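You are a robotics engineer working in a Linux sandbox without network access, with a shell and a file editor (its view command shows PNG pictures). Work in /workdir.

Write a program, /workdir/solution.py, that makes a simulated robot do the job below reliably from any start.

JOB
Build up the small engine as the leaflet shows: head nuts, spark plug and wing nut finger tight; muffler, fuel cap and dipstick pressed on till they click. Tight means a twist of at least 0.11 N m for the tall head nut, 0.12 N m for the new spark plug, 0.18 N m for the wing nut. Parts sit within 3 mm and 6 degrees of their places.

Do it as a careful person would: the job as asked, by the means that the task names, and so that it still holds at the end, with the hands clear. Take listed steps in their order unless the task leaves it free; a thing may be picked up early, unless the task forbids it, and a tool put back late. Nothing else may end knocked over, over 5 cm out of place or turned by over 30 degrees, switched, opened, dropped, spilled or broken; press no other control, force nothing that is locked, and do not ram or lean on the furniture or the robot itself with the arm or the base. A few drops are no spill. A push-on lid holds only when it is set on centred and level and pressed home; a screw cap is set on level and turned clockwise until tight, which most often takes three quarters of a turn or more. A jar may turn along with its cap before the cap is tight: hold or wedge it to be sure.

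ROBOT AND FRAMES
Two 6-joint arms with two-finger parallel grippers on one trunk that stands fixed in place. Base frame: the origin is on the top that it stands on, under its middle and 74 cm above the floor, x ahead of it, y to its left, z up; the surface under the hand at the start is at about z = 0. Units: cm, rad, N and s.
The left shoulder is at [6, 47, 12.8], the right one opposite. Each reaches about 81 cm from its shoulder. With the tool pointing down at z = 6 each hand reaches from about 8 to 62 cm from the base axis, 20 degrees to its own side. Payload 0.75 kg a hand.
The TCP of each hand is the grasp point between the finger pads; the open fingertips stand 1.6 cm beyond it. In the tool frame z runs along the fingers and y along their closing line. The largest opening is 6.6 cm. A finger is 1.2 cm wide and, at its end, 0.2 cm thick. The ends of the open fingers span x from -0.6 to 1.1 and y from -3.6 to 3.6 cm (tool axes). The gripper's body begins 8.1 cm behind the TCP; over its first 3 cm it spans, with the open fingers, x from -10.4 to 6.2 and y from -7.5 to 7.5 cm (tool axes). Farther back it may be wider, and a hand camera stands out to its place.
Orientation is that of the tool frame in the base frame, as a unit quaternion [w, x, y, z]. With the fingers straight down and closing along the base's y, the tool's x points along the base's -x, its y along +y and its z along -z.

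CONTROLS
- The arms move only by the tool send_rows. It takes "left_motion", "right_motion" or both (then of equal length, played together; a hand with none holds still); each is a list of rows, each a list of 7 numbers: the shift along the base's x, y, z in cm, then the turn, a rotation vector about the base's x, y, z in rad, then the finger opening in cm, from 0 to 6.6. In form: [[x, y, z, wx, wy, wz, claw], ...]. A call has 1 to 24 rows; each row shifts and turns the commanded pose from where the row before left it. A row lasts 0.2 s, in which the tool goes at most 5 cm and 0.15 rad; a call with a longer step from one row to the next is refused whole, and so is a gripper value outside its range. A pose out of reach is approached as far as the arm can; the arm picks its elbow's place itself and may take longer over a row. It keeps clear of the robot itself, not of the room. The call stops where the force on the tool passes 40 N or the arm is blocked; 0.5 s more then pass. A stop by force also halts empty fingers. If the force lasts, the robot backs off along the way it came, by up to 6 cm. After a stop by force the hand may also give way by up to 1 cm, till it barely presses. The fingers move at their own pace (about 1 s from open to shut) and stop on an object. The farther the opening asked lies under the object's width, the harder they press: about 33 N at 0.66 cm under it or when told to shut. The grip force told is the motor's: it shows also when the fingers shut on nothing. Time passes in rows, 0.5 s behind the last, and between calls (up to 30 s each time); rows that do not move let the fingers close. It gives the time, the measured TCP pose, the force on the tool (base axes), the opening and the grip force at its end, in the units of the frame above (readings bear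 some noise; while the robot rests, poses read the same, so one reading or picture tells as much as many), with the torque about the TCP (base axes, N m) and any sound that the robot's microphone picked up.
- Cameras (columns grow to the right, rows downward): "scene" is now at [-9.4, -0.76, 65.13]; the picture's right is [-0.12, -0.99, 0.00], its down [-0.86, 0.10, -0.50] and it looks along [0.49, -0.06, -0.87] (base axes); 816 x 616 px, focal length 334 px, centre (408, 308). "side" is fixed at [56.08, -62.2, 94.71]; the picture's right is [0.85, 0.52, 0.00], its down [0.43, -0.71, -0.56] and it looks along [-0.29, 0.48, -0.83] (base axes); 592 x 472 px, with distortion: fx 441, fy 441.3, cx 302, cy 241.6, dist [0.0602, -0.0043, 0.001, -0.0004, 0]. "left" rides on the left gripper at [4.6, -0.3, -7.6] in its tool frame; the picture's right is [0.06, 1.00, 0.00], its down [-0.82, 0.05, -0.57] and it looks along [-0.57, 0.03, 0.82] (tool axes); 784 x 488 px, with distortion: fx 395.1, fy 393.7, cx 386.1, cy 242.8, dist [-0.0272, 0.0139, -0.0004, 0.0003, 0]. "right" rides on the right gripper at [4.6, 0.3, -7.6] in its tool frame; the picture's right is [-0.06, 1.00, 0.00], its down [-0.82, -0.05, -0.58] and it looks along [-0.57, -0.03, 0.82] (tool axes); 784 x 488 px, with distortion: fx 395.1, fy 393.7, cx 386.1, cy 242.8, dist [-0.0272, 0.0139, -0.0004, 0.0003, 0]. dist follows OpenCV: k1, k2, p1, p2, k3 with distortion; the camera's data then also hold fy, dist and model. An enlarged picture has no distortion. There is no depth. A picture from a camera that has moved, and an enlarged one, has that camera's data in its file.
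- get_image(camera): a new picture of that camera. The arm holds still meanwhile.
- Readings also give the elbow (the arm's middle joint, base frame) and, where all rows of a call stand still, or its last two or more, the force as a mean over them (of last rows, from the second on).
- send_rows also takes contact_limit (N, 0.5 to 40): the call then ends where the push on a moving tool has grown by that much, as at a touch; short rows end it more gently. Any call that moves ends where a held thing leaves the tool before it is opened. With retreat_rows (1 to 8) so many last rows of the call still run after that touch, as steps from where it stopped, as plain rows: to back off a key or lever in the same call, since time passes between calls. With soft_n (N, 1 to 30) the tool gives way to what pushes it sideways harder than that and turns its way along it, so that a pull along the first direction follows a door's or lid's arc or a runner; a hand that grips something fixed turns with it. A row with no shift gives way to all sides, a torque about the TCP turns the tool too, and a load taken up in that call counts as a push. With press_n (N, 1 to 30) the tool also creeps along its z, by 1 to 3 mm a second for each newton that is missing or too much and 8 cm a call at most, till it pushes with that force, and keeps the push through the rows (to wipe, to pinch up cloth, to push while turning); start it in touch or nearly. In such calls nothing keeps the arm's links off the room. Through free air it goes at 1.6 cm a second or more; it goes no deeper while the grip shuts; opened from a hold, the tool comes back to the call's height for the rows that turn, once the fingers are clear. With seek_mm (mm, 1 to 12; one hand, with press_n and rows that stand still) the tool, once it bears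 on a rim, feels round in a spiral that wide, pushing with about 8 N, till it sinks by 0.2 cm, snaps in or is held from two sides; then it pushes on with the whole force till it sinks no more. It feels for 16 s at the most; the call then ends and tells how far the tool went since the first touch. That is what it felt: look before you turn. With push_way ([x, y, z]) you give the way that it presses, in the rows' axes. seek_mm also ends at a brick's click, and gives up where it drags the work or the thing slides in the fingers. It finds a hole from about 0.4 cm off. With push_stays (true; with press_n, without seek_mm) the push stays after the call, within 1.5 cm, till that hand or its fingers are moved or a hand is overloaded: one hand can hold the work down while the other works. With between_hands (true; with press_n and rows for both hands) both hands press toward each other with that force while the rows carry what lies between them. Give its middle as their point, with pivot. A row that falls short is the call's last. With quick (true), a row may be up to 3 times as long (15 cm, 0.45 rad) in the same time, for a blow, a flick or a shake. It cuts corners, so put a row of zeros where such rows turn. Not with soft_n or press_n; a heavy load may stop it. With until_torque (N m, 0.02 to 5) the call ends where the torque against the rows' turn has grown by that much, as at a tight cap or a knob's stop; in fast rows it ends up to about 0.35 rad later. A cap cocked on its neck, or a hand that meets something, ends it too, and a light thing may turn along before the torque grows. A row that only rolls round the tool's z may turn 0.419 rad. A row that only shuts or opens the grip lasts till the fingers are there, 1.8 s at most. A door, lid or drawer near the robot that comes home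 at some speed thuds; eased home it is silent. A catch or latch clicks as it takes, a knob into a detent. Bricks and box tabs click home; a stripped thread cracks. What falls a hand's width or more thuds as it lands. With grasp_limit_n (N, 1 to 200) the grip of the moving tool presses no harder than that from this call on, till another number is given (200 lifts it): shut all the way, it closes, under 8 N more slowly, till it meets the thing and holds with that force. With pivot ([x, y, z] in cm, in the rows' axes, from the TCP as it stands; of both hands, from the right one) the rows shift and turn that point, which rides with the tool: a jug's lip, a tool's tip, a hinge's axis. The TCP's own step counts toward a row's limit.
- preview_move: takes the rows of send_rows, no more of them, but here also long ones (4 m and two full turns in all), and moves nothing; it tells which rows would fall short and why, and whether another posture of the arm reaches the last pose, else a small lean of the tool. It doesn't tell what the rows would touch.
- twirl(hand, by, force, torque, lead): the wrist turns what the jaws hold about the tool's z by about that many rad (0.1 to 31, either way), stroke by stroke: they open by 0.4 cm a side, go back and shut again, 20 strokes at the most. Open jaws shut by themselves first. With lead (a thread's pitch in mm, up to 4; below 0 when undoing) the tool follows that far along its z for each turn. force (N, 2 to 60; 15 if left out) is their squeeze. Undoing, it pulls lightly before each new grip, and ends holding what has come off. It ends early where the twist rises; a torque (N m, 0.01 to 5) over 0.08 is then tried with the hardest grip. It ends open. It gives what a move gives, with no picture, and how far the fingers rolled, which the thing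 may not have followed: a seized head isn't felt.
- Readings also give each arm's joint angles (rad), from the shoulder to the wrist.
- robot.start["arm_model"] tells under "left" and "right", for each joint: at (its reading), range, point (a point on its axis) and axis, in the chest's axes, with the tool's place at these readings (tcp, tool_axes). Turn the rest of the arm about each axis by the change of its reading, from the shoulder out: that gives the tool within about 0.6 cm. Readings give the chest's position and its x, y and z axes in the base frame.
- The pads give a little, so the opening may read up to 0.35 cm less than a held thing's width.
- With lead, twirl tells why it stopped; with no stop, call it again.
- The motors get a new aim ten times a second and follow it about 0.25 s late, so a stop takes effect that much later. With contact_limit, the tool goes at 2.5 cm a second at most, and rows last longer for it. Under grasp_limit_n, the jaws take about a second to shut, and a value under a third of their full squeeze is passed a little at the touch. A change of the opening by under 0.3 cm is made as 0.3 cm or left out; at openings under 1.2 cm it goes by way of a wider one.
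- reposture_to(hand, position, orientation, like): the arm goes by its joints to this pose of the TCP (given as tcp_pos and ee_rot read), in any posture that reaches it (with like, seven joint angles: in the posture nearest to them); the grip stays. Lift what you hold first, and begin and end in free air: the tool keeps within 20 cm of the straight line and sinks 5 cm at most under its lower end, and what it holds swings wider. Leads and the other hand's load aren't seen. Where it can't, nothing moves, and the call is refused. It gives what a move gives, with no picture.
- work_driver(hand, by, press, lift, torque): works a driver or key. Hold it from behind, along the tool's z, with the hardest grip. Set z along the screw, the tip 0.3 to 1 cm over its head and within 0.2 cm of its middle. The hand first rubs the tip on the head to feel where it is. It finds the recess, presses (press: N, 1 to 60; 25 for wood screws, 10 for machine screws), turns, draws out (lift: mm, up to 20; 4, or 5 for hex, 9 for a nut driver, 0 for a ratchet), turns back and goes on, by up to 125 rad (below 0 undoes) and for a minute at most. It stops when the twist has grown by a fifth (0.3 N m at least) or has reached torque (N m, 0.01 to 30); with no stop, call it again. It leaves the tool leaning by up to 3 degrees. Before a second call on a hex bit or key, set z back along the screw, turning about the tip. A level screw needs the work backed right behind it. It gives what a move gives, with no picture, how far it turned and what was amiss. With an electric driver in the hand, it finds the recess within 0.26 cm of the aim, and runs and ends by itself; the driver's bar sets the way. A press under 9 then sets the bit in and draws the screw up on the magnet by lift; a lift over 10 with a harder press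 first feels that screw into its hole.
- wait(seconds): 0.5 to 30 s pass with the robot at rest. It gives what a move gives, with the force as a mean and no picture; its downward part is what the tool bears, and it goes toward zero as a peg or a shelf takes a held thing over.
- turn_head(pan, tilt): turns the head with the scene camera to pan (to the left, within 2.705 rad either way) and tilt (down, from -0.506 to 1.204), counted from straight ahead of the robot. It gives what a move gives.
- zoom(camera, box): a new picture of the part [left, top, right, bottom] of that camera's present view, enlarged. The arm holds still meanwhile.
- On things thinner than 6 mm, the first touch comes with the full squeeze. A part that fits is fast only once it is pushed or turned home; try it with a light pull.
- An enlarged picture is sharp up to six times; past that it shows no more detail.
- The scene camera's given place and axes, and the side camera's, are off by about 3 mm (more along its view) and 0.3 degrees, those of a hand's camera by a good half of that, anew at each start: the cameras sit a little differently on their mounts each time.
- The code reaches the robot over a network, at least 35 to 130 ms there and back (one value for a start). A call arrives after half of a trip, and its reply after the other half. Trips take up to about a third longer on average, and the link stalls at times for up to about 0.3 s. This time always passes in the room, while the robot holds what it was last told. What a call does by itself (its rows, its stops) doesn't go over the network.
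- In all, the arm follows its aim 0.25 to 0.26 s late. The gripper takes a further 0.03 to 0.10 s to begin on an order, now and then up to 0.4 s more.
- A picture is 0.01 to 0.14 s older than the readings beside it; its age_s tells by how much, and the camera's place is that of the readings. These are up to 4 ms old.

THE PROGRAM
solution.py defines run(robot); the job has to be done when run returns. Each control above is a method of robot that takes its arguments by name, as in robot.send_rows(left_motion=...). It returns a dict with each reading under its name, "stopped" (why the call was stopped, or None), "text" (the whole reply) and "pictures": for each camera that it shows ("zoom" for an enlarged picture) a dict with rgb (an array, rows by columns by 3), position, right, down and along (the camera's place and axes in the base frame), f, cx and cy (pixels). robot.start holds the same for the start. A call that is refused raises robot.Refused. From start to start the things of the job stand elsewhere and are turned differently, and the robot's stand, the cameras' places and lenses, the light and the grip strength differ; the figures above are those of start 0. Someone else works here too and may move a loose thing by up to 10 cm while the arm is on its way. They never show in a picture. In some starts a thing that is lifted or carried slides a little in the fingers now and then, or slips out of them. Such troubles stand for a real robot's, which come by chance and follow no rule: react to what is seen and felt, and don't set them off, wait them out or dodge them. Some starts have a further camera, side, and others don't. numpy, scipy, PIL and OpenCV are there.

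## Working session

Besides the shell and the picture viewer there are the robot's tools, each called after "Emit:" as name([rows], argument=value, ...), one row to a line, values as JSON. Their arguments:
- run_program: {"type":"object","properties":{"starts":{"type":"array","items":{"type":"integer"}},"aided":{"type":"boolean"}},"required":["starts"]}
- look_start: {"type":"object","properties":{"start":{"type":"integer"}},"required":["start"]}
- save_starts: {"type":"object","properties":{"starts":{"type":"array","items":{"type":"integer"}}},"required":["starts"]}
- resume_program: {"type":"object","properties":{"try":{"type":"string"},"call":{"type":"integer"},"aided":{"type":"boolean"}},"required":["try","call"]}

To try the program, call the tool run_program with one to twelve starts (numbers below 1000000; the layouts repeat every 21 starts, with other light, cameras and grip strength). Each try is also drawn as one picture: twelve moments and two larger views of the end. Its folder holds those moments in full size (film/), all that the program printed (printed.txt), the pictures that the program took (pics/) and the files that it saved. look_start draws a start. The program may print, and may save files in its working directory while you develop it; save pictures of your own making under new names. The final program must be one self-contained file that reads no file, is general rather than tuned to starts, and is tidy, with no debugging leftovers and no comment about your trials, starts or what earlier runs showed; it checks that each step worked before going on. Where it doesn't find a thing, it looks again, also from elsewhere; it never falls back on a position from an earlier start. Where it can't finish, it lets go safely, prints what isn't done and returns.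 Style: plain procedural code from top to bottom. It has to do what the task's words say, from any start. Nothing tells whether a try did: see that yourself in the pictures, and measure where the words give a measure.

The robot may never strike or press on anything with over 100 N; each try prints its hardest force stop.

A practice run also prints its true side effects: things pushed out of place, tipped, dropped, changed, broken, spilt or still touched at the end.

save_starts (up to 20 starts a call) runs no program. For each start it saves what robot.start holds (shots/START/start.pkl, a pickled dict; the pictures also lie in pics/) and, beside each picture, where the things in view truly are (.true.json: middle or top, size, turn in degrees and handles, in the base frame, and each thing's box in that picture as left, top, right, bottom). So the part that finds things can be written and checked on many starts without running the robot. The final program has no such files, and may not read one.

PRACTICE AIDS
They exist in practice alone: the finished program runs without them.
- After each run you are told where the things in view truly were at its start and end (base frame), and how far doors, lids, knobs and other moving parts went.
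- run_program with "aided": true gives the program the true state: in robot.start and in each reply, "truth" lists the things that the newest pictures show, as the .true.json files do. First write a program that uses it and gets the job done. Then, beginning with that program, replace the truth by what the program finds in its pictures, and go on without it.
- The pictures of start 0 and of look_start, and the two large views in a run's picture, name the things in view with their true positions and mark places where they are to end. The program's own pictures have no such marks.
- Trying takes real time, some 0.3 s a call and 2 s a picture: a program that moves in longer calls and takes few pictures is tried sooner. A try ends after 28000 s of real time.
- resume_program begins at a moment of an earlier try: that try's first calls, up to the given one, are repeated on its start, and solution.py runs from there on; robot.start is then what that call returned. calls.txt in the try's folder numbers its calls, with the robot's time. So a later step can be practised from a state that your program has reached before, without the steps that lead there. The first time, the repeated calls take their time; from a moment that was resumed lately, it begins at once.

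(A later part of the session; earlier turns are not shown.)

View /workdir/v/a.png

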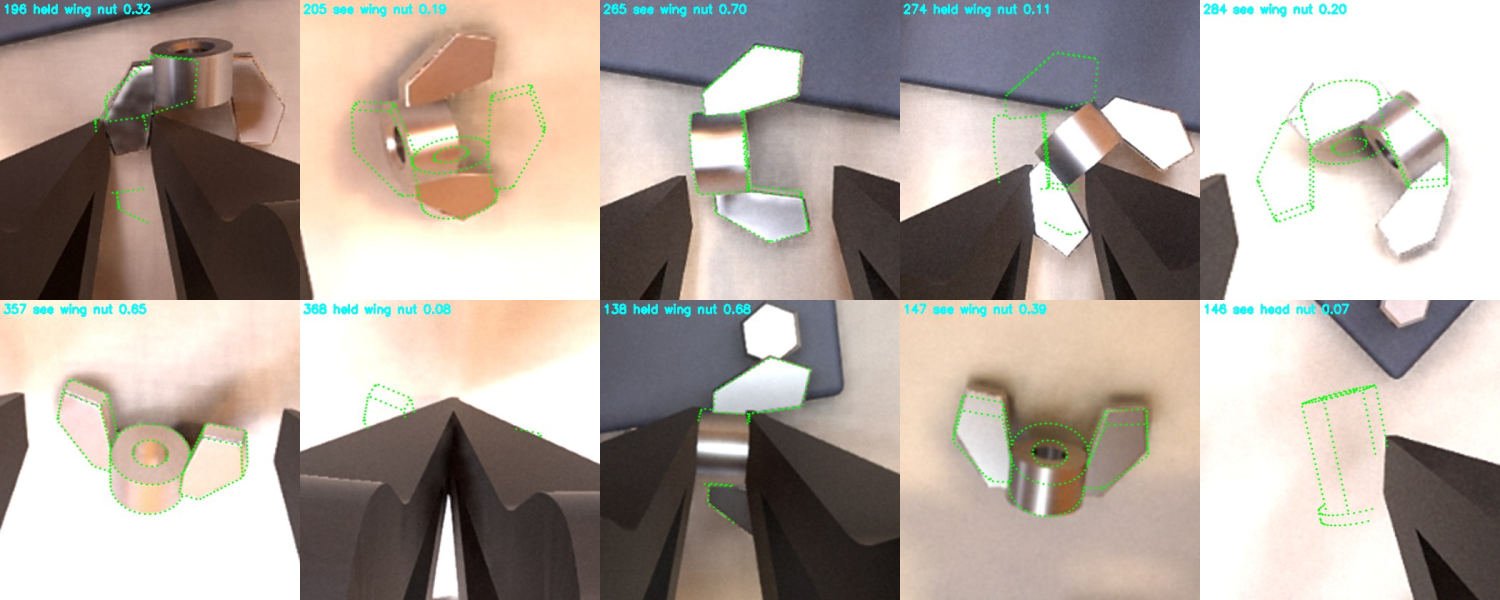

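```bash
cd /workdir && export SKIP='engine \|^    \|^  File\|preview\|blob\|found with\|checkpoint'; ./lg 032_start9 130 400 | cut -c1-150 | awk '/STEP pull/{on=1} on' | grep -v survey | head -75; SKIP='engine \|^    \|^  File\|preview\|blob\|found with\|checkpoint\|settle' ./lg 032_start1 60 400 | grep -v survey | grep -v "part \|held "| cut -c1-140
```

```text
[163|227s] STEP pull head nut
[163|227s] plan head nut at [22.3 0.9 1.1] 4.18 right lean 60 [0. 0. 1.9] [1.3 0.3 2.1 -1.2 0.2 1.1] [0.8 0.7 0.9 1. 1.3 1.7]
[163|227s] plan head nut at [22.3 0.9 1.1] 3.74 right lean 73 [0. 0. 1.9] [1.4 0.4 1.9 -0.8 0.6 1.] [0.9 0.2 2.2 0.6 0.8 -1.2]
[166|238s] part head nut 0.73 n 213 off [0.06 0.07 -0.05] [0.1 -0. 0.1]
[168|241s] settle 1 calls [0.02 0.05 0.02] 0.56
[169|241s] part head nut 0.70 n 425 off [0.03 0.05 -0.02] [-0. 0. -0.1]
[170|242s] settle 0 calls [0.05 -0.07 -0.03] 0.33
[171|242s] part head nut 0.71 n 635 off [0.05 0.08 -0.06] [0.2 -0.1 0.1]
[179|249s] settle 7 calls [0.16 0.04 0.45] 0.56
[179|249s] TROUBLE the fingers do not get down to the head nut ['bring:203', 'take:136']
[181|257s] STEP pull head nut
[181|257s] plan head nut at [22.4 1. 1.1] 5.22 right lean 60 [0. 0. 1.9] [1.3 0.3 2.1 -1.2 0.2 1.1] [0.8 0.7 0.9 1. 1.3 1.7]
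[181|257s] plan head nut at [22.4 1. 1.1] 3.94 right lean 71 [0. 0. 1.9] [1.4 0.4 1.9 -0.7 0.5 -2.1] [0.9 0.2 2.2 0.6 0.9 2.]
[184|269s] part head nut 0.71 n 197 off [-0.07 -0.05 0.15] [-0.3 0.1 -0.1]
[186|272s] settle 1 calls [0.01 0.04 -0.01] 0.26
[187|272s] part head nut 0.69 n 353 off [-0.03 -0.04 -0.01] [-0.3 0.1 -0.1]
[190|275s] settle 2 calls [0.06 0.04 0.06] 0.21
[191|275s] part head nut 0.71 n 508 off [-0.06 -0.05 0.1] [-0.2 0.1 -0.2]
[194|278s] settle 2 calls [0.08 0.04 0.05] 0.28
[195|279s] fingers (0,) w=1.43 g=32.6 F=[0.9, 2.7, 1.1] M=[0.11, 0.09, 0.16]
[197|280s] held head nut 0.15 (0.15/0.24) n 115 off [-0.03 0.06 -0.01] [-0.2 0.2 0.7] w=1.43
[197|280s] TROUBLE the head nut is not in the hand ['bring:200', 'take:145', '<lambda>:48', 'sight_held:55']
[203|300s] fingers (2.49,) w=2.41 g=0.0 F=[1.0, -0.8, 9.3] M=[-0.17, -0.09, -0.05]
[205|307s] STEP pull head nut
[205|307s] plan head nut at [16.8 -13.7 1.1] 1.80 right lean 60 [0. 0. 1.9] [0.8 0.1 2.4 1. 0.7 1.] [0.9 0.4 1.4 1. 0.7 -1.3]
[207|311s] part head nut False 0.19 n 176 off [0.39 -0.34 -0.07] [-0.1 0.3 -2.6]
[207|311s] TROUBLE the head nut is not where it was ['bring:203', 'take:125', 'lose:14']
[208|315s] STEP pull head nut
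[227|315s] plan head nut at [17.9 -13.5 1.1] 2.10 right lean 75 [0. 0. 1.9] [1.1 0. 2.4 0.5 0.5 -1.] [1.4 0.7 1. -1.3 1.4 -1.4]
[229|337s] part head nut 0.83 n 210 off [-0.01 -0.02 0.03] [0.7 0. 0.]
[230|339s] settle 0 calls [-0.02 -0.08 -0.04] 0.39
[231|339s] part head nut 0.83 n 420 off [-0.02 0.04 -0.05] [1. 0.1 -0.]
[233|341s] settle 1 calls [-0.02 0.08 0.01] 0.33
[234|341s] part head nut 0.78 n 628 off [-0.02 0.01 -0.] [0.6 0. -0.]
[239|346s] settle 4 calls [-0.03 -0. -0.02] 0.07
[240|347s] fingers (0,) w=1.6 g=33.0 F=[0.5, 2.2, -0.1] M=[0.06, 0.13, 0.09]
[242|348s] held head nut 0.89 (0.89/0.89) n 127 off [0.05 -0.01 -0.02] [0.1 0.1 0.4] w=1.6
[248|359s] held head nut 0.74 (0.74/0.73) n 204 off [-0.1 0.07 -0.04] [0.1 0.9 0.4] w=1.6
[250|361s] settle 2 calls [-0.06 -0. 0.02] 0.59
[253|361s] held head nut 0.60 (0.60/0.51) n 217 off [0.01 0. 0.08] [-0. -0.7 -0.2] w=1.6
[260|368s] settle 7 calls [0.02 0.01 0.35] 0.36
[261|370s] over seat [0.08 0. 0.7] w=1.6 g=33.0 F=[0.1, 0.6, 7.4] M=[-0.11, 0.14, 0.12]
[262|371s] fingers (2.7,) w=2.72 g=0.2 F=[1.5, 1.0, 3.4] M=[-0.09, 0.1, -0.1]
[266|373s] seated head nut 0.72 0.75 n 627 at [-0.04 0. 0.73] tilt 0.8
[266|373s] STEP muffler
[268|373s] plan muffler at [34.7 31.3 2.2] 2.34 left lean 52 [0. 0. 5.7] [-1. -0.1 2.7 1.3 0.6 1.4] [-1.1 0.4 1.4 0.5 0.5 -0.7]
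[273|389s] part muffler 0.57 n 196 off [-0.12 -0.03 -0.2] [0. 0. -0.1]
[274|389s] ! send_rows left hand out of reach, approached as far as the arm can=row 4 (row 4: the arm would meet the robot's body; short by 0.7 cm and
[279|394s] ! reposture_to stopped=stopped (left hand): the arm was blocked (hand on the robot's body); the commanded pose is now the measured on
[280|396s] TROUBLE the arm was held up ['bring:203', 'take:134', '<lambda>:48', 'settle:182']
[282|405s] STEP muffler
[283|405s] plan muffler at [34.6 31.2 2.] 2.61 left lean 67 [0. 0. 5.7] [-0.7 -0.2 2.6 0.4 0.4 -0.7] [-0.7 0.8 0.8 -1.2 1.4 -1.6]
[285|408s] part muffler 0.57 n 210 off [0.04 0.1 0.03] [0. 0. 0.]
[290|413s] settle 4 calls [0.06 0.03 -0.06] 0.28
[291|413s] part muffler 0.54 n 405 off [0.03 0.08 0.06] [0. 0.1 0.1]
[295|416s] settle 3 calls [-0.01 0.07 -0.05] 0.08
[296|416s] part muffler 0.56 n 590 off [0.03 0.07 0.07] [0. 0.1 0.]
[300|420s] settle 3 calls [-0.03 -0. -0.05] 0.15
[301|422s] fingers (0,) w=4.08 g=33.2 F=[5.7, -3.4, 0.2] M=[-0.03, 0.01, -0.05]
[303|423s] held muffler 0.62 (0.62/0.61) n 160 off [-0.08 0.09 -0.04] [0.1 -0.1 0.3] w=4.08
[309|434s] held muffler 0.70 (0.70/0.69) n 575 off [0.03 -0.09 -0.02] [-0.1 -0.2 -0.2] w=4.08
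[316|441s] settle 7 calls [0.02 0.07 -0.16] 0.19
[319|441s] held muffler 0.69 (0.69/0.68) n 572 off [0.02 -0.01 0.05] [-0.1 -0. -0.2] w=4.08
[326|448s] settle 7 calls [-0.06 0.01 -0.31] 0.3
[327|449s] over seat [-0.03 -0.03 0.98] w=4.08 g=32.9 F=[4.1, -3.5, 4.2] M=[0.22, 0.02, -0.06]
[328|450s] over seat [-0.03 0.01 0.44] w=4.08 g=33.3 F=[3.2, -2.7, 3.2] M=[0.12, 0.1, -0.02]
[329|451s] fingers (5.18,) w=5.17 g=0.1 F=[-7.7, 6.9, 0.3] M=[0.01, 0.0, 0.06]
[333|453s] seated muffler 0.11 0.66 n 677 at [-0.03 -0.04 0.06] tilt 0.0
[339|464s] seated muffler 0.12 0.60 n 597 at [-0.02 -0.02 0.14] tilt 0.1
[340|466s] fingers (0,) w=0.0 g=25.8 F=[2.0, 3.4, 3.9] M=[-0.18, 0.06, -0.06]
[347|472s] settle 7 calls [-0.08 0.07 -0.03] 0.19
[348|472s] . {'press_n': 10, 'push_way': [0, 0, -1]} [38.45, -6.46, 22.15] [2.2, 4.9, 15.2] stops so far=1
[349|474s] . {'press_n': 17, 'push_way': [0, 0, -1]} [38.43, -6.5, 22.15] [3.0, 4.7, 22.9] stops so far=1
[350|477s] ! send_rows heard=snap
[350|477s] . {'press_n': 24, 'push_way': [0, 0, -1]} [38.38, -6.51, 22.08] [3.6, 5.8, 33.3] heard=snap stops so far=1
[62|96s] STEP pull head nut
[62|96s] plan head nut at [43.7 -4.8 1.1] inf
[62|96s] plan head nut at [43.7 -4.8 1.1] 3.84 right lean 109 [0. 0. 1.9] [0.7 0.9 0.8 0.3 1.5 0.6] [1.3 0.2 2.1 0.2 1. 1.1]
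[79|120s] fingers (0,) w=1.4 g=33.0 F=[14.0, 10.5, 6.9] M=[-0.22, 0.12, -0.01]
[85|132s] fingers (2.5,) w=2.48 g=0.1 F=[-0.3, -2.1, 2.2] M=[-0.2, -0.02, 0.01]
[86|134s] plan head nut at [11.3 -14.2 1.1] 1.75 right lean 52 [0. 0. 1.9] [1.9 0.1 2.5 -1.3 0.8 -0.8] [1.2 0.3 1.5 -0.8 0.7 1.2]
[96|148s] fingers (0,) w=1.6 g=33.1 F=[0.2, -3.4, 3.2] M=[0.14, 0.12, 0.09]
[117|171s] over seat [0.04 0. 0.76] w=1.6 g=33.3 F=[0.4, 2.4, 9.0] M=[-0.2, 0.17, -0.06]
[118|173s] fingers (2.7,) w=2.72 g=0.0 F=[2.3, 1.9, 1.3] M=[-0.09, 0.02, 0.08]
[122|175s] seated head nut 0.74 0.73 n 441 at [-0.01 0. 0.74] tilt 0.1
[122|175s] STEP muffler
[122|175s] plan muffler at [51.7 24. 2.2] inf
[122|175s] plan muffler at [51.7 24. 2.2] 1.76 left lean 98 [0. 0. 3.7] [-0.5 0.7 1.2 0.1 1.2 -0.9] [-1.5 0.9 0.9 0. 1.1 1.1]
[134|195s] fingers (0,) w=4.08 g=33.1 F=[-3.2, 0.8, 2.4] M=[-0.02, 0.23, 0.0]
[141|212s] fingers (5.18,) w=5.18 g=0.1 F=[-0.2, 15.1, 1.0] M=[-0.13, -0.08, 0.08]
[142|214s] plan muffler at [13.1 -13. 2.2] 1.42 right lean 38 [0. 0. 3.7] [2. 0.2 2.5 -1.4 0.9 -0.6] [0.7 0.1 1.8 0.3 0.7 -0.5]
[161|243s] fingers (0,) w=4.08 g=33.1 F=[-0.3, -1.2, 0.3] M=[-0.09, 0.17, 0.04]
[183|267s] over seat [-0.03 0.03 1.14] w=4.08 g=33.2 F=[1.2, 2.0, 4.3] M=[-0.13, 0.15, -0.03]
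[184|268s] over seat [0.06 -0.02 0.54] w=4.08 g=32.8 F=[1.4, 0.1, 5.3] M=[-0.15, 0.15, 0.04]
[185|270s] fingers (5.18,) w=5.16 g=0.0 F=[-2.2, -1.7, -0.7] M=[0.11, -0.09, -0.09]
[189|272s] seated muffler 0.14 0.67 n 628 at [0.03 -0. 0.15] tilt 0.1
[193|276s] seated muffler 0.14 0.66 n 594 at [0.02 0.01 0.1] tilt 0.0
[194|278s] fingers (0,) w=0.0 g=25.9 F=[-3.7, -4.9, -2.0] M=[-0.05, 0.11, 0.1]
[198|280s] . {'press_n': 10, 'push_way': [0, 0, -1]} [38.56, -11.77, 22.11] [8.3, 8.4, 15.3] 
[199|283s] . {'press_n': 17, 'push_way': [0, 0, -1]} [38.52, -11.74, 22.11] [5.3, 4.5, 23.2] 
[200|285s] ! send_rows heard=snap
[200|285s] . {'press_n': 24, 'push_way': [0, 0, -1]} [38.51, -11.76, 22.03] [4.9, 5.0, 32.0] heard=snap
[205|290s] seated muffler 0.01 0.65 n 603 at [0.02 -0.02 -0.] tilt 0.1
[205|290s] truth []
[205|290s] STEP dipstick
[205|290s] plan dipstick at [46.4 -38.7 0.3] 0.72 right lean 15 [0. 0. 8.8] [0.1 0.2 1.8 0.2 1. -1.1] [1.2 0.5 1.1 -0. 1.3 0.2]
[219|306s] fingers (0,) w=2.16 g=33.3 F=[2.7, 0.3, 5.4] M=[-0.12, 0.13, -0.07]
[240|329s] over seat [0.04 -0.09 7.39] w=2.14 g=32.8 F=[8.0, 19.2, 6.0] M=[-0.15, 0.09, 0.09]
[252|338s] over seat [0.05 0.09 7.3] w=2.14 g=33.1 F=[6.5, 16.9, 6.0] M=[-0.16, 0.12, 0.09]
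[254|344s] over seat [0.04 0.09 0.69] w=2.14 g=32.4 F=[2.9, 5.2, 9.2] M=[-0.21, 0.09, 0.15]
[255|346s] fingers (3.24,) w=3.24 g=0.0 F=[-1.4, -3.2, -1.7] M=[0.11, -0.1, 0.0]
[259|348s] seated dipstick 0.15 0.56 n 193 at [0.04 0.05 0.14] tilt 0.4
[264|355s] seated dipstick 0.17 0.58 n 240 at [0.08 0.02 0.14] tilt 0.5
[265|357s] fingers (0,) w=0.0 g=26.4 F=[-3.5, 13.0, -5.0] M=[-0.11, 0.01, -0.13]
[268|358s] . {'press_n': 10, 'push_way': [0, 0, -1]} [25.62, 4.48, 17.4] [2.7, -5.9, 15.1] 
[269|361s] . {'press_n': 17, 'push_way': [0, 0, -1]} [25.61, 4.48, 17.4] [-0.1, -1.5, 21.8] 
[270|364s] ! send_rows heard=snap
[270|364s] . {'press_n': 24, 'push_way': [0, 0, -1]} [25.6, 4.54, 17.32] [-1.2, 0.7, 29.2] heard=snap
[275|368s] seated dipstick 0.05 0.56 n 250 at [0.07 0.01 0.05] tilt 0.4
[275|368s] truth []
[277|376s] real 493 cpu 50
```

```bash
cd /workdir && ls && wc -l src/* && cat mk.sh mk2.sh && cat src/a_base.py src/b_arm.py src/c_solids.py src/d_robot_shape.py
```

```text
__pycache__
an1.py
an2.py
an3.py
an4.py
arm1.py
arm2.py
cam.py
dev.py
devtruth.py
drift.py
e1.py
e2.py
ed.py
eng.pkl
eng.py
eng2.py
exy.json
exy.py
harness.py
lg
lib.py
ls1.py
m1.py
m_head.py
m_leaf.py
m_plug.py
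m_three.py
mk.sh
mk2.sh
montage.py
offline.py
parts1.py
parts2.py
parts3.py
pfit.py
pics
plan_lib.py
rawlog.py
runs
selfB.pkl
sheet.py
shots
solution.py
src
src_025
src_031
start0
t_blob.py
t_blob2.py
t_blob3.py
t_cal.py
t_cal2.py
t_d.py
t_edge.py
t_eng.py
t_eng2.py
t_hard.py
t_leaf.py
t_look.py
t_nut.py
t_odd.py
t_plan.py
t_prev.py
t_prev2.py
t_prof.py
t_push.py
t_see.py
t_self.py
t_st.py
t_survey.py
t_tr.py
t_v.py
t_w2.py
t_w3.py
t_why.py
t_wing.py
v
   102 src/a_base.py
    61 src/b_arm.py
   150 src/c_solids.py
    59 src/d_robot_shape.py
   241 src/e_vision.py
   185 src/f_things.py
   145 src/g_world.py
   263 src/h_motion.py
   199 src/i_grasps.py
    53 src/j_start.py
   323 src/k_handling.py
   184 src/l_survey.py
   117 src/m_job.py
  2082 total
#!/bin/bash
# mk.sh [until] | mk.sh RUN CALL from [until]
if [ $# -le 1 ]; then body="begin(Logged(robot)); persist(get_ready) and steps_from(0,${1:-19})"; else body="restore(robot,'/workdir/runs/$1/ck_$2.pkl'); steps_from($3,${4:-19})"; fi
cat > /workdir/solution.py <<F
import sys; sys.path.insert(0,'/workdir')
exec(open('/workdir/dev.py').read())
def job(robot): $body
def run(robot):
    instrument()
    guarded(lambda: job(robot))
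F
#!/bin/bash
cat > /workdir/solution.py <<F
import sys; sys.path.insert(0,'/workdir')
exec(open('/workdir/dev.py').read())
W,N=('wing nut',),('head nut',2)
def job(robot): begin(Logged(robot)); persist(get_ready) and some($1)
def run(robot):
    instrument()
    guarded(lambda: job(robot))
F
"""Builds up the small engine as its leaflet shows.

Every thing is described by a few simple solids. Their edges are fitted to the pictures, which tells
where the engine and the parts are, where the hands truly stand and how a part sits in the fingers.
The same solids serve to choose grasps and paths that touch nothing else. Units: cm, rad, N.
"""
from contextlib import suppress
from functools import lru_cache
from itertools import product
from types import SimpleNamespace

import cv2
import numpy as np
from scipy.ndimage import map_coordinates
from scipy.sparse.csgraph import dijkstra
from scipy.spatial import ConvexHull
from scipy.spatial.transform import Rotation

DEG = np.pi / 180
UP = np.array([0.0, 0.0, 1.0])
norm = np.linalg.norm


# ---------------------------------------------------------------- poses

def turn(vector):
    return cv2.Rodrigues(np.asarray(vector, float))[0]


def turn_vector(rotation):
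    return Rotation.from_matrix(rotation).as_rotvec()


def about_x(angle):
    return turn([angle, 0, 0])


def about_y(angle):
    return turn([0, angle, 0])


def about_z(angle):
    return turn([0, 0, angle])


def pose(place=(0, 0, 0), rotation=np.eye(3)):
    result = np.zeros(np.broadcast_shapes(np.shape(place)[:-1], np.shape(rotation)[:-2]) + (4, 4))
    result[..., :3, :3], result[..., :3, 3], result[..., 3, 3] = rotation, place, 1
    return result


def inverse(frame):
    back = frame[..., :3, :3].swapaxes(-1, -2)
    return pose(-(back @ frame[..., :3, 3:])[..., 0], back)


def place(frame, points):
    """Points given in a frame (or in each of many frames), in the frame's own surroundings."""
    turned_points = np.asarray(points, float) @ frame[..., :3, :3].swapaxes(-1, -2)
    return turned_points + (frame[..., None, :3, 3] if frame.ndim > 2 and np.ndim(points) > 1 else frame[..., :3, 3])


def shifted(frame, shift):
    return pose(frame[..., :3, 3] + shift, frame[..., :3, :3])


def backed(tool, distance):
    return tool @ pose(-UP * distance)


def turned(frame, vector, pivot):
    rotation = turn(vector)
    return pose(pivot + rotation @ (frame[:3, 3] - pivot), rotation @ frame[:3, :3])


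def difference(start, end):
    """The shift and the turn that lead from one pose to another."""
    return np.r_[end[:3, 3] - start[:3, 3], turn_vector(end[:3, :3] @ start[:3, :3].T)]


def unit(vectors):
    return vectors / np.maximum(norm(vectors, axis=-1, keepdims=True), 1e-9)


def wrapped(angle, period=2 * np.pi):
    return (angle + period / 2) % period - period / 2


def heading(vector):
    return np.arctan2(vector[1], vector[0])


def tilt(frame):
    return np.arccos(np.clip(frame[2, 2], -1, 1))


def along(direction, origin=(0, 0, 0)):
    """A frame whose z points along the direction."""
    direction = unit(np.asarray(direction, float))
    return pose(origin, about_z(heading(direction)) @ about_y(np.arccos(direction[2])))




# ---------------------------------------------------------------- the arms' geometry

HANDS = ('left', 'right')
SHOULDER = {'left': np.array([6.0, 47.0, 12.8]), 'right': np.array([6.0, -47.0, 12.8])}
UPPER_ARM, ELBOW_BEND, FOREARM, HAND = np.hypot(30, 5.955), np.arctan2(5.955, 30), 30.0, 19.97

world = SimpleNamespace()  # all that is known of the robot and the room
FIRST_ERROR = {'scene': 4, 'left': 10, 'right': 25}  # where each one's errors begin in world.errors
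ERROR_SPREADS = np.r_[1e3, 1e3, 0.1, 1.0,  # the engine's place and turn
                      0.3, 0.3, 0.5, [0.3 * DEG] * 3,  # the scene camera
                      ([0.02, 0.01, 0.012, 0.06, 0.04, 0.05] + [0.7, 0.7, 0.15] + [0.15] * 3 + [0.2 * DEG] * 3) * 2]  # each arm's joints, stand and camera


def joint_errors(hand):
    return world.errors[FIRST_ERROR[hand]:][:6]


def stand_error(hand):
    return world.errors[FIRST_ERROR[hand]:][6:9]


def other(hand):
    return HANDS[hand == 'left']


def spins(axis, angles):
    """Rotations about the y (1) or z (2) axis for an array of angles."""
    a, b = (axis + 1) % 3, (axis + 2) % 3
    result = np.zeros(np.shape(angles) + (3, 3))
    result[..., axis, axis] = 1
    result[..., a, a] = result[..., b, b] = np.cos(angles)
    result[..., b, a], result[..., a, b] = np.sin(angles), -np.sin(angles)
    return result


def arm_links(hand, joints):
    """The elbow, the wrist and the tool's pose for one or many sets of joint angles."""
    q = np.moveaxis(np.asarray(joints, float), -1, 0)
    waist = spins(2, q[0])
    elbow = SHOULDER[hand] + stand_error(hand) + (waist @ spins(1, q[1] + ELBOW_BEND))[..., 2] * UPPER_ARM
    forearm = waist @ spins(1, q[1] + q[2])
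    wrist = elbow + forearm[..., 2] * FOREARM
    rotation = forearm @ spins(2, q[3]) @ spins(1, q[4]) @ spins(2, q[5])
    return elbow, wrist, pose(wrist + rotation[..., 2] * HAND, rotation)


def forward(hand, joints):
    return arm_links(hand, joints)[2]


def backward(hand, tool):
    """The joint angles for one or many poses of the tool; a pose too far off gives a straight elbow."""
    x, y, z = np.moveaxis(tool[..., :3, 3] - tool[..., :3, 2] * HAND - SHOULDER[hand] - stand_error(hand), -1, 0)
    bend = np.arccos(np.clip((x * x + y * y + z * z - UPPER_ARM ** 2 - FOREARM ** 2) / (2 * UPPER_ARM * FOREARM), -1, 1))
    waist = np.arctan2(y, x)
    lift = np.arctan2(np.hypot(x, y), z) - np.arctan2(FOREARM * np.sin(bend), UPPER_ARM + FOREARM * np.cos(bend))
    rest = (spins(2, waist) @ spins(1, lift + bend)).swapaxes(-1, -2) @ tool[..., :3, :3]
    return np.stack([waist, lift - ELBOW_BEND, bend + ELBOW_BEND, np.arctan2(rest[..., 1, 2], rest[..., 0, 2]),
                     np.arccos(rest[..., 2, 2].clip(-1, 1)), np.arctan2(rest[..., 2, 1], -rest[..., 2, 0])], -1)
# ---------------------------------------------------------------- solids

def lathe(outline, at=(0, 0), axis=UP, hollow=False, edges=True):
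    """A turned solid; its outline of (radius, height) runs from the foot outward, up and back."""
    return SimpleNamespace(outline=np.array(outline, float), span=None, frame=along(axis, (*at, 0)[:3]),
                           hollow=hollow, edges=edges)


def rod(radius, low, high, at=(0, 0), **more):
    return lathe([(0, low), (radius, low), (radius, high), (0, high)], at, **more)


def pipe(radius, start, end, **more):
    way = np.subtract(end, start)
    return rod(radius, 0, norm(way), start, axis=way, **more)


def ring(radius, height, at=(0, 0)):
    """No more than a circular edge."""
    return lathe([(radius, height), (radius + 1e-3, height)], at)


def prism(outline, low, high, frame=np.eye(4), hollow=False, edges=True):
    return SimpleNamespace(outline=np.array(outline, float), span=(low, high), frame=frame,
                           hollow=hollow, edges=edges)


def polygon(radius, corners, centre=(0, 0), phase=0.0):
    angles = phase + np.arange(corners) * 2 * np.pi / corners
    return np.c_[np.cos(angles), np.sin(angles)] * radius + centre


def oblong(x0, x1, y0, y1, radius=0.0):
    corners = [(x1 - radius, y1 - radius), (x0 + radius, y1 - radius),
               (x0 + radius, y0 + radius), (x1 - radius, y0 + radius)]
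    arc = np.linspace(0, np.pi / 2, 6 if radius else 1)
    return np.array([(x + radius * np.cos(k * np.pi / 2 + a), y + radius * np.sin(k * np.pi / 2 + a))
                     for k, (x, y) in enumerate(corners) for a in arc])


def outline_distance(outline, u, v, skip_axis):
    """Signed distance of plane points from a closed outline."""
    nearest, inside = np.full(u.shape, 1e6, np.float32), np.zeros(u.shape, bool)
    for (u0, v0), (u1, v1) in zip(outline.tolist(), np.roll(outline, -1, 0).tolist()):
        du, dv = u1 - u0, v1 - v0
        if dv:
            inside ^= ((v0 > v) != (v1 > v)) & (u < u0 + (v - v0) * du / dv)
        if not (skip_axis and u0 == u1 == 0):
            share = np.clip(((u - u0) * du + (v - v0) * dv) / (du * du + dv * dv + 1e-12), 0, 1)
            nearest = np.minimum(nearest, (u - u0 - share * du) ** 2 + (v - v0 - share * dv) ** 2)
    return np.where(inside, -1, 1) * np.sqrt(nearest)


def solid_distance(solid, points):
    x, y, z = np.moveaxis(place(inverse(solid.frame), points).astype(np.float32), -1, 0)
    if solid.span is None:
        return outline_distance(solid.outline, np.hypot(x, y), z, True)
    side = outline_distance(solid.outline, x, y, False)
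    end = np.maximum(solid.span[0] - z, z - solid.span[1])
    return np.minimum(np.maximum(side, end), 0) + np.hypot(np.maximum(side, 0), np.maximum(end, 0))


def solid_box(solid):
    low, high = solid.outline.min(0), solid.outline.max(0)
    spans = [(-high[0], high[0])] * 2 + [(low[1], high[1])] if solid.span is None else \
        [*zip(low, high), solid.span]
    corners = place(solid.frame, list(product(*spans)))
    return corners.min(0), corners.max(0)


def spread(length, pitch, least=1, most=40):
    count = int(np.clip(round(length / pitch), least, most))
    return (np.arange(count) + 0.5) / count


def solid_edges(solid, pitch):
    """Samples of a solid's creases (point, tangent) and of the lines that may become its contour."""
    creases, flanks = [np.zeros((0, 6))], [np.zeros((0, 16))]
    frame, outline = solid.frame, solid.outline
    ways = np.roll(outline, -1, 0) - outline
    for corner, way, before in zip(outline[len(outline) < 3:], ways, np.roll(ways, 1, 0)):
        sharp = unit(way) @ unit(before) < np.cos(25 * DEG)
        lines = []
        if solid.span is not None:
            lines = [(np.r_[corner, z], np.r_[way, 0]) for z in solid.span]
            lines += [(np.r_[corner, solid.span[0]], UP * np.ptp(solid.span))] * bool(sharp)
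        else:
            if sharp and corner[0] > 0:
                angles = 2 * np.pi * spread(2 * np.pi * corner[0], pitch, 12, 48)
                ring = np.c_[np.cos(angles), np.sin(angles), 0 * angles]
                creases.append(np.c_[place(frame, ring * corner[0] + UP * corner[1]),
                                     np.cross(UP, ring) @ frame[:3, :3].T])
            if abs(way[1]) > 0.05 and corner[0] + way[0] / 2 > 0:
                flanks += [np.r_[frame[:3, 3], frame[:3, :3].T.ravel(), corner + share * way,
                                 way[0] / way[1], side][None]
                           for share in spread(norm(way), pitch) for side in (-1, 1)]
        for start, line in lines:
            points = start + spread(norm(line), pitch)[:, None] * line
            creases.append(np.c_[place(frame, points), np.tile(frame[:3, :3] @ unit(line), (len(points), 1))])
    return np.vstack(creases), np.vstack(flanks)


def contour(flanks, eye):
    """Where the turned flanks are grazed by the view from the eye."""
    origin, axes = flanks[:, :3], flanks[:, 3:12].reshape(-1, 3, 3)
    radius, height, slope, side = flanks[:, 12:].T
    x, y, z = np.einsum('nij,nj->in', axes, eye - origin)
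    cosine = (radius + slope * (z - height)) / np.maximum(np.hypot(x, y), 1e-6)
    angle = np.arctan2(y, x) + side * np.arccos(np.clip(cosine, -1, 1))
    outward = axes[:, 0] * np.cos(angle)[:, None] + axes[:, 1] * np.sin(angle)[:, None]
    points = origin + outward * radius[:, None] + axes[:, 2] * height[:, None]
    return np.c_[points, unit(outward * slope[:, None] + axes[:, 2])], np.abs(cosine) < 0.98


def build(solids, pitch, step, margin):
    """A shape: a grid of signed distances from the solids, and the samples of their edges."""
    boxes = [solid_box(solid) for solid in solids]
    low = np.min([box[0] for box in boxes], 0) - margin
    high = np.max([box[1] for box in boxes], 0) + margin
    grid = np.full(np.ceil((high - low) / step).astype(int) + 1, margin, np.float32)
    for solid, box in zip(solids, boxes):
        if len(solid.outline) < 3:
            continue
        first = np.floor((box[0] - margin - low) / step + 1e-6).astype(int)
        last = np.minimum(np.ceil((box[1] + margin - low) / step).astype(int) + 1, grid.shape)
        for x in range(first[0], last[0], 16):
            block = np.s_[x:min(x + 16, last[0]), first[1]:last[1], first[2]:last[2]]
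            distance = solid_distance(solid, np.moveaxis(np.mgrid[block], 0, -1) * step + low)
            grid[block] = np.maximum(grid[block], -distance) if solid.hollow else \
                np.minimum(grid[block], distance)
    samples = [solid_edges(solid, pitch) for solid in solids if solid.edges] or [(np.zeros((0, 6)), np.zeros((0, 16)))]
    grid = np.round(grid.clip(-margin, margin) * 127 / margin).astype(np.int8)
    return SimpleNamespace(grid=grid, low=low, high=high, step=step, margin=margin, solids=solids,
                           middle=(low + high) / 2, size=norm(high - low - 2 * margin) / 2,
                           creases=np.vstack([s[0] for s in samples]), flanks=np.vstack([s[1] for s in samples]))


def box_corners(shape, frame):
    return place(frame, list(product(*zip(shape.low, shape.high))))


def distance_to(shape, points):
    """Signed distance of points (in the shape's frame) from it, at most the shape's margin."""
    cells = (points.reshape(-1, 3) - shape.low) / shape.step
    result = np.full(len(cells), shape.margin, np.float32)
    near = ((cells >= 0) & (cells <= np.array(shape.grid.shape) - 1)).all(1)
    result[near] = map_coordinates(shape.grid, cells[near].T, np.float32, order=1) * shape.margin / 127
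    return result.reshape(points.shape[:-1])


# ---------------------------------------------------------------- the hand's shape (tool frame)

TIP = 1.6
FINGER_SECTIONS = [  # z, x from, x to, inner y, outer y, when shut
    (1.65, -0.55, 0.55, 0.0, 0.2), (-0.2, -1.0, 1.0, 0.05, 0.95), (-3.7, -2.0, 1.95, 0.4, 2.35),
    (-4.6, -2.3, 2.75, 0.45, 2.5), (-5.8, -2.6, 2.75, 0.45, 2.55), (-8.2, -2.0, 2.0, 0.45, 2.55)]
HAND_BLOCKS = [  # rail, motor, camera, bracket
    list(product((-2.0, 2.0), (-7.5, 7.5), (-8.0, -11.2))),
    list(product((-3.6, 2.9), (-2.4, 2.4), (-9.2, -21.0))),
    [(x, y, z) for x, z in ((5.0, -7.2), (6.2, -8.7), (4.8, -9.7), (2.0, -9.3), (2.0, -8.4)) for y in (-1.3, 1.3)],
    [(x, y, z) for x, z in ((-9.6, -9.9), (-10.6, -12.6), (-6.6, -14.2), (-3.4, -13.4), (-3.4, -11.4))
     for y in (-2.8, 2.8)]]


def hand_pieces(opening):
    """The corners of the convex pieces that the hand is made of."""
    rings = [[(x, y + opening / 2, z) for x in (x0, x1) for y in (y0, y1)] for z, x0, x1, y0, y1 in FINGER_SECTIONS]
    finger = [np.vstack(rings[:2]), np.vstack(rings[1:3]), np.vstack(rings[2:])]
    return [piece * [1, side, 1] for piece in finger for side in (-1, 1)] + [np.array(b) for b in HAND_BLOCKS]


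def hull_planes(corners, margin):
    return np.unique(ConvexHull(corners).equations.round(6), axis=0) - [0, 0, 0, margin]




def skin(corners, pitch):
    """Points all over a convex piece."""
    points = [corners]
    for triangle in corners[ConvexHull(corners).simplices]:
        count = int(np.ceil(norm(triangle - np.roll(triangle, 1, 0), axis=1).max() / pitch))
        points.append([(i, j, count - i - j) for i in range(count + 1) for j in range(count + 1 - i)] @ triangle / count)
    points = np.vstack(points)
    return np.vstack([corners, points[np.unique(np.round(points / pitch), axis=0, return_index=True)[1]]])


@lru_cache(None)
def shut_hand():
    """Balls (x, y, z, radius) that cover the shut hand, and the side to which each moves as it opens."""
    pieces = zip(hand_pieces(0), np.repeat([0.35, 0.6, 1.2, 2.2, 2.2], 2), np.repeat([0, 0, 0.3, 1, 1], 2),
                 [-1, 1] * 3 + [0] * 4)
    return np.vstack([np.c_[points, np.tile([radius, side], (len(points), 1))]
                      for piece, pitch, radius, side in pieces for points in [skin(piece, pitch)]])


def hand_balls(opening):
    balls = shut_hand()
    return balls[:, :4] + np.outer(balls[:, 4], [0, opening / 2, 0, 0])


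def link_corners(start, end, half):
    """A box round one of the arm's links."""
    return place(along(end - start, start), list(product((-half, half), (-half, half), (-half, norm(end - start) + half))))


POSTS = [((0, 0), 2.6, 70), ((0, 0), 5.5, 5)] + \
    [(SHOULDER[hand][:2], radius, top) for hand in HANDS for radius, top in ((10.2, 2.2), (7.0, 17))]
POST_CORNERS = [np.array([(*corner, z) for corner in polygon(radius + 0.3, 12, at) for z in (0, top)]) for at, radius, top in POSTS]
```

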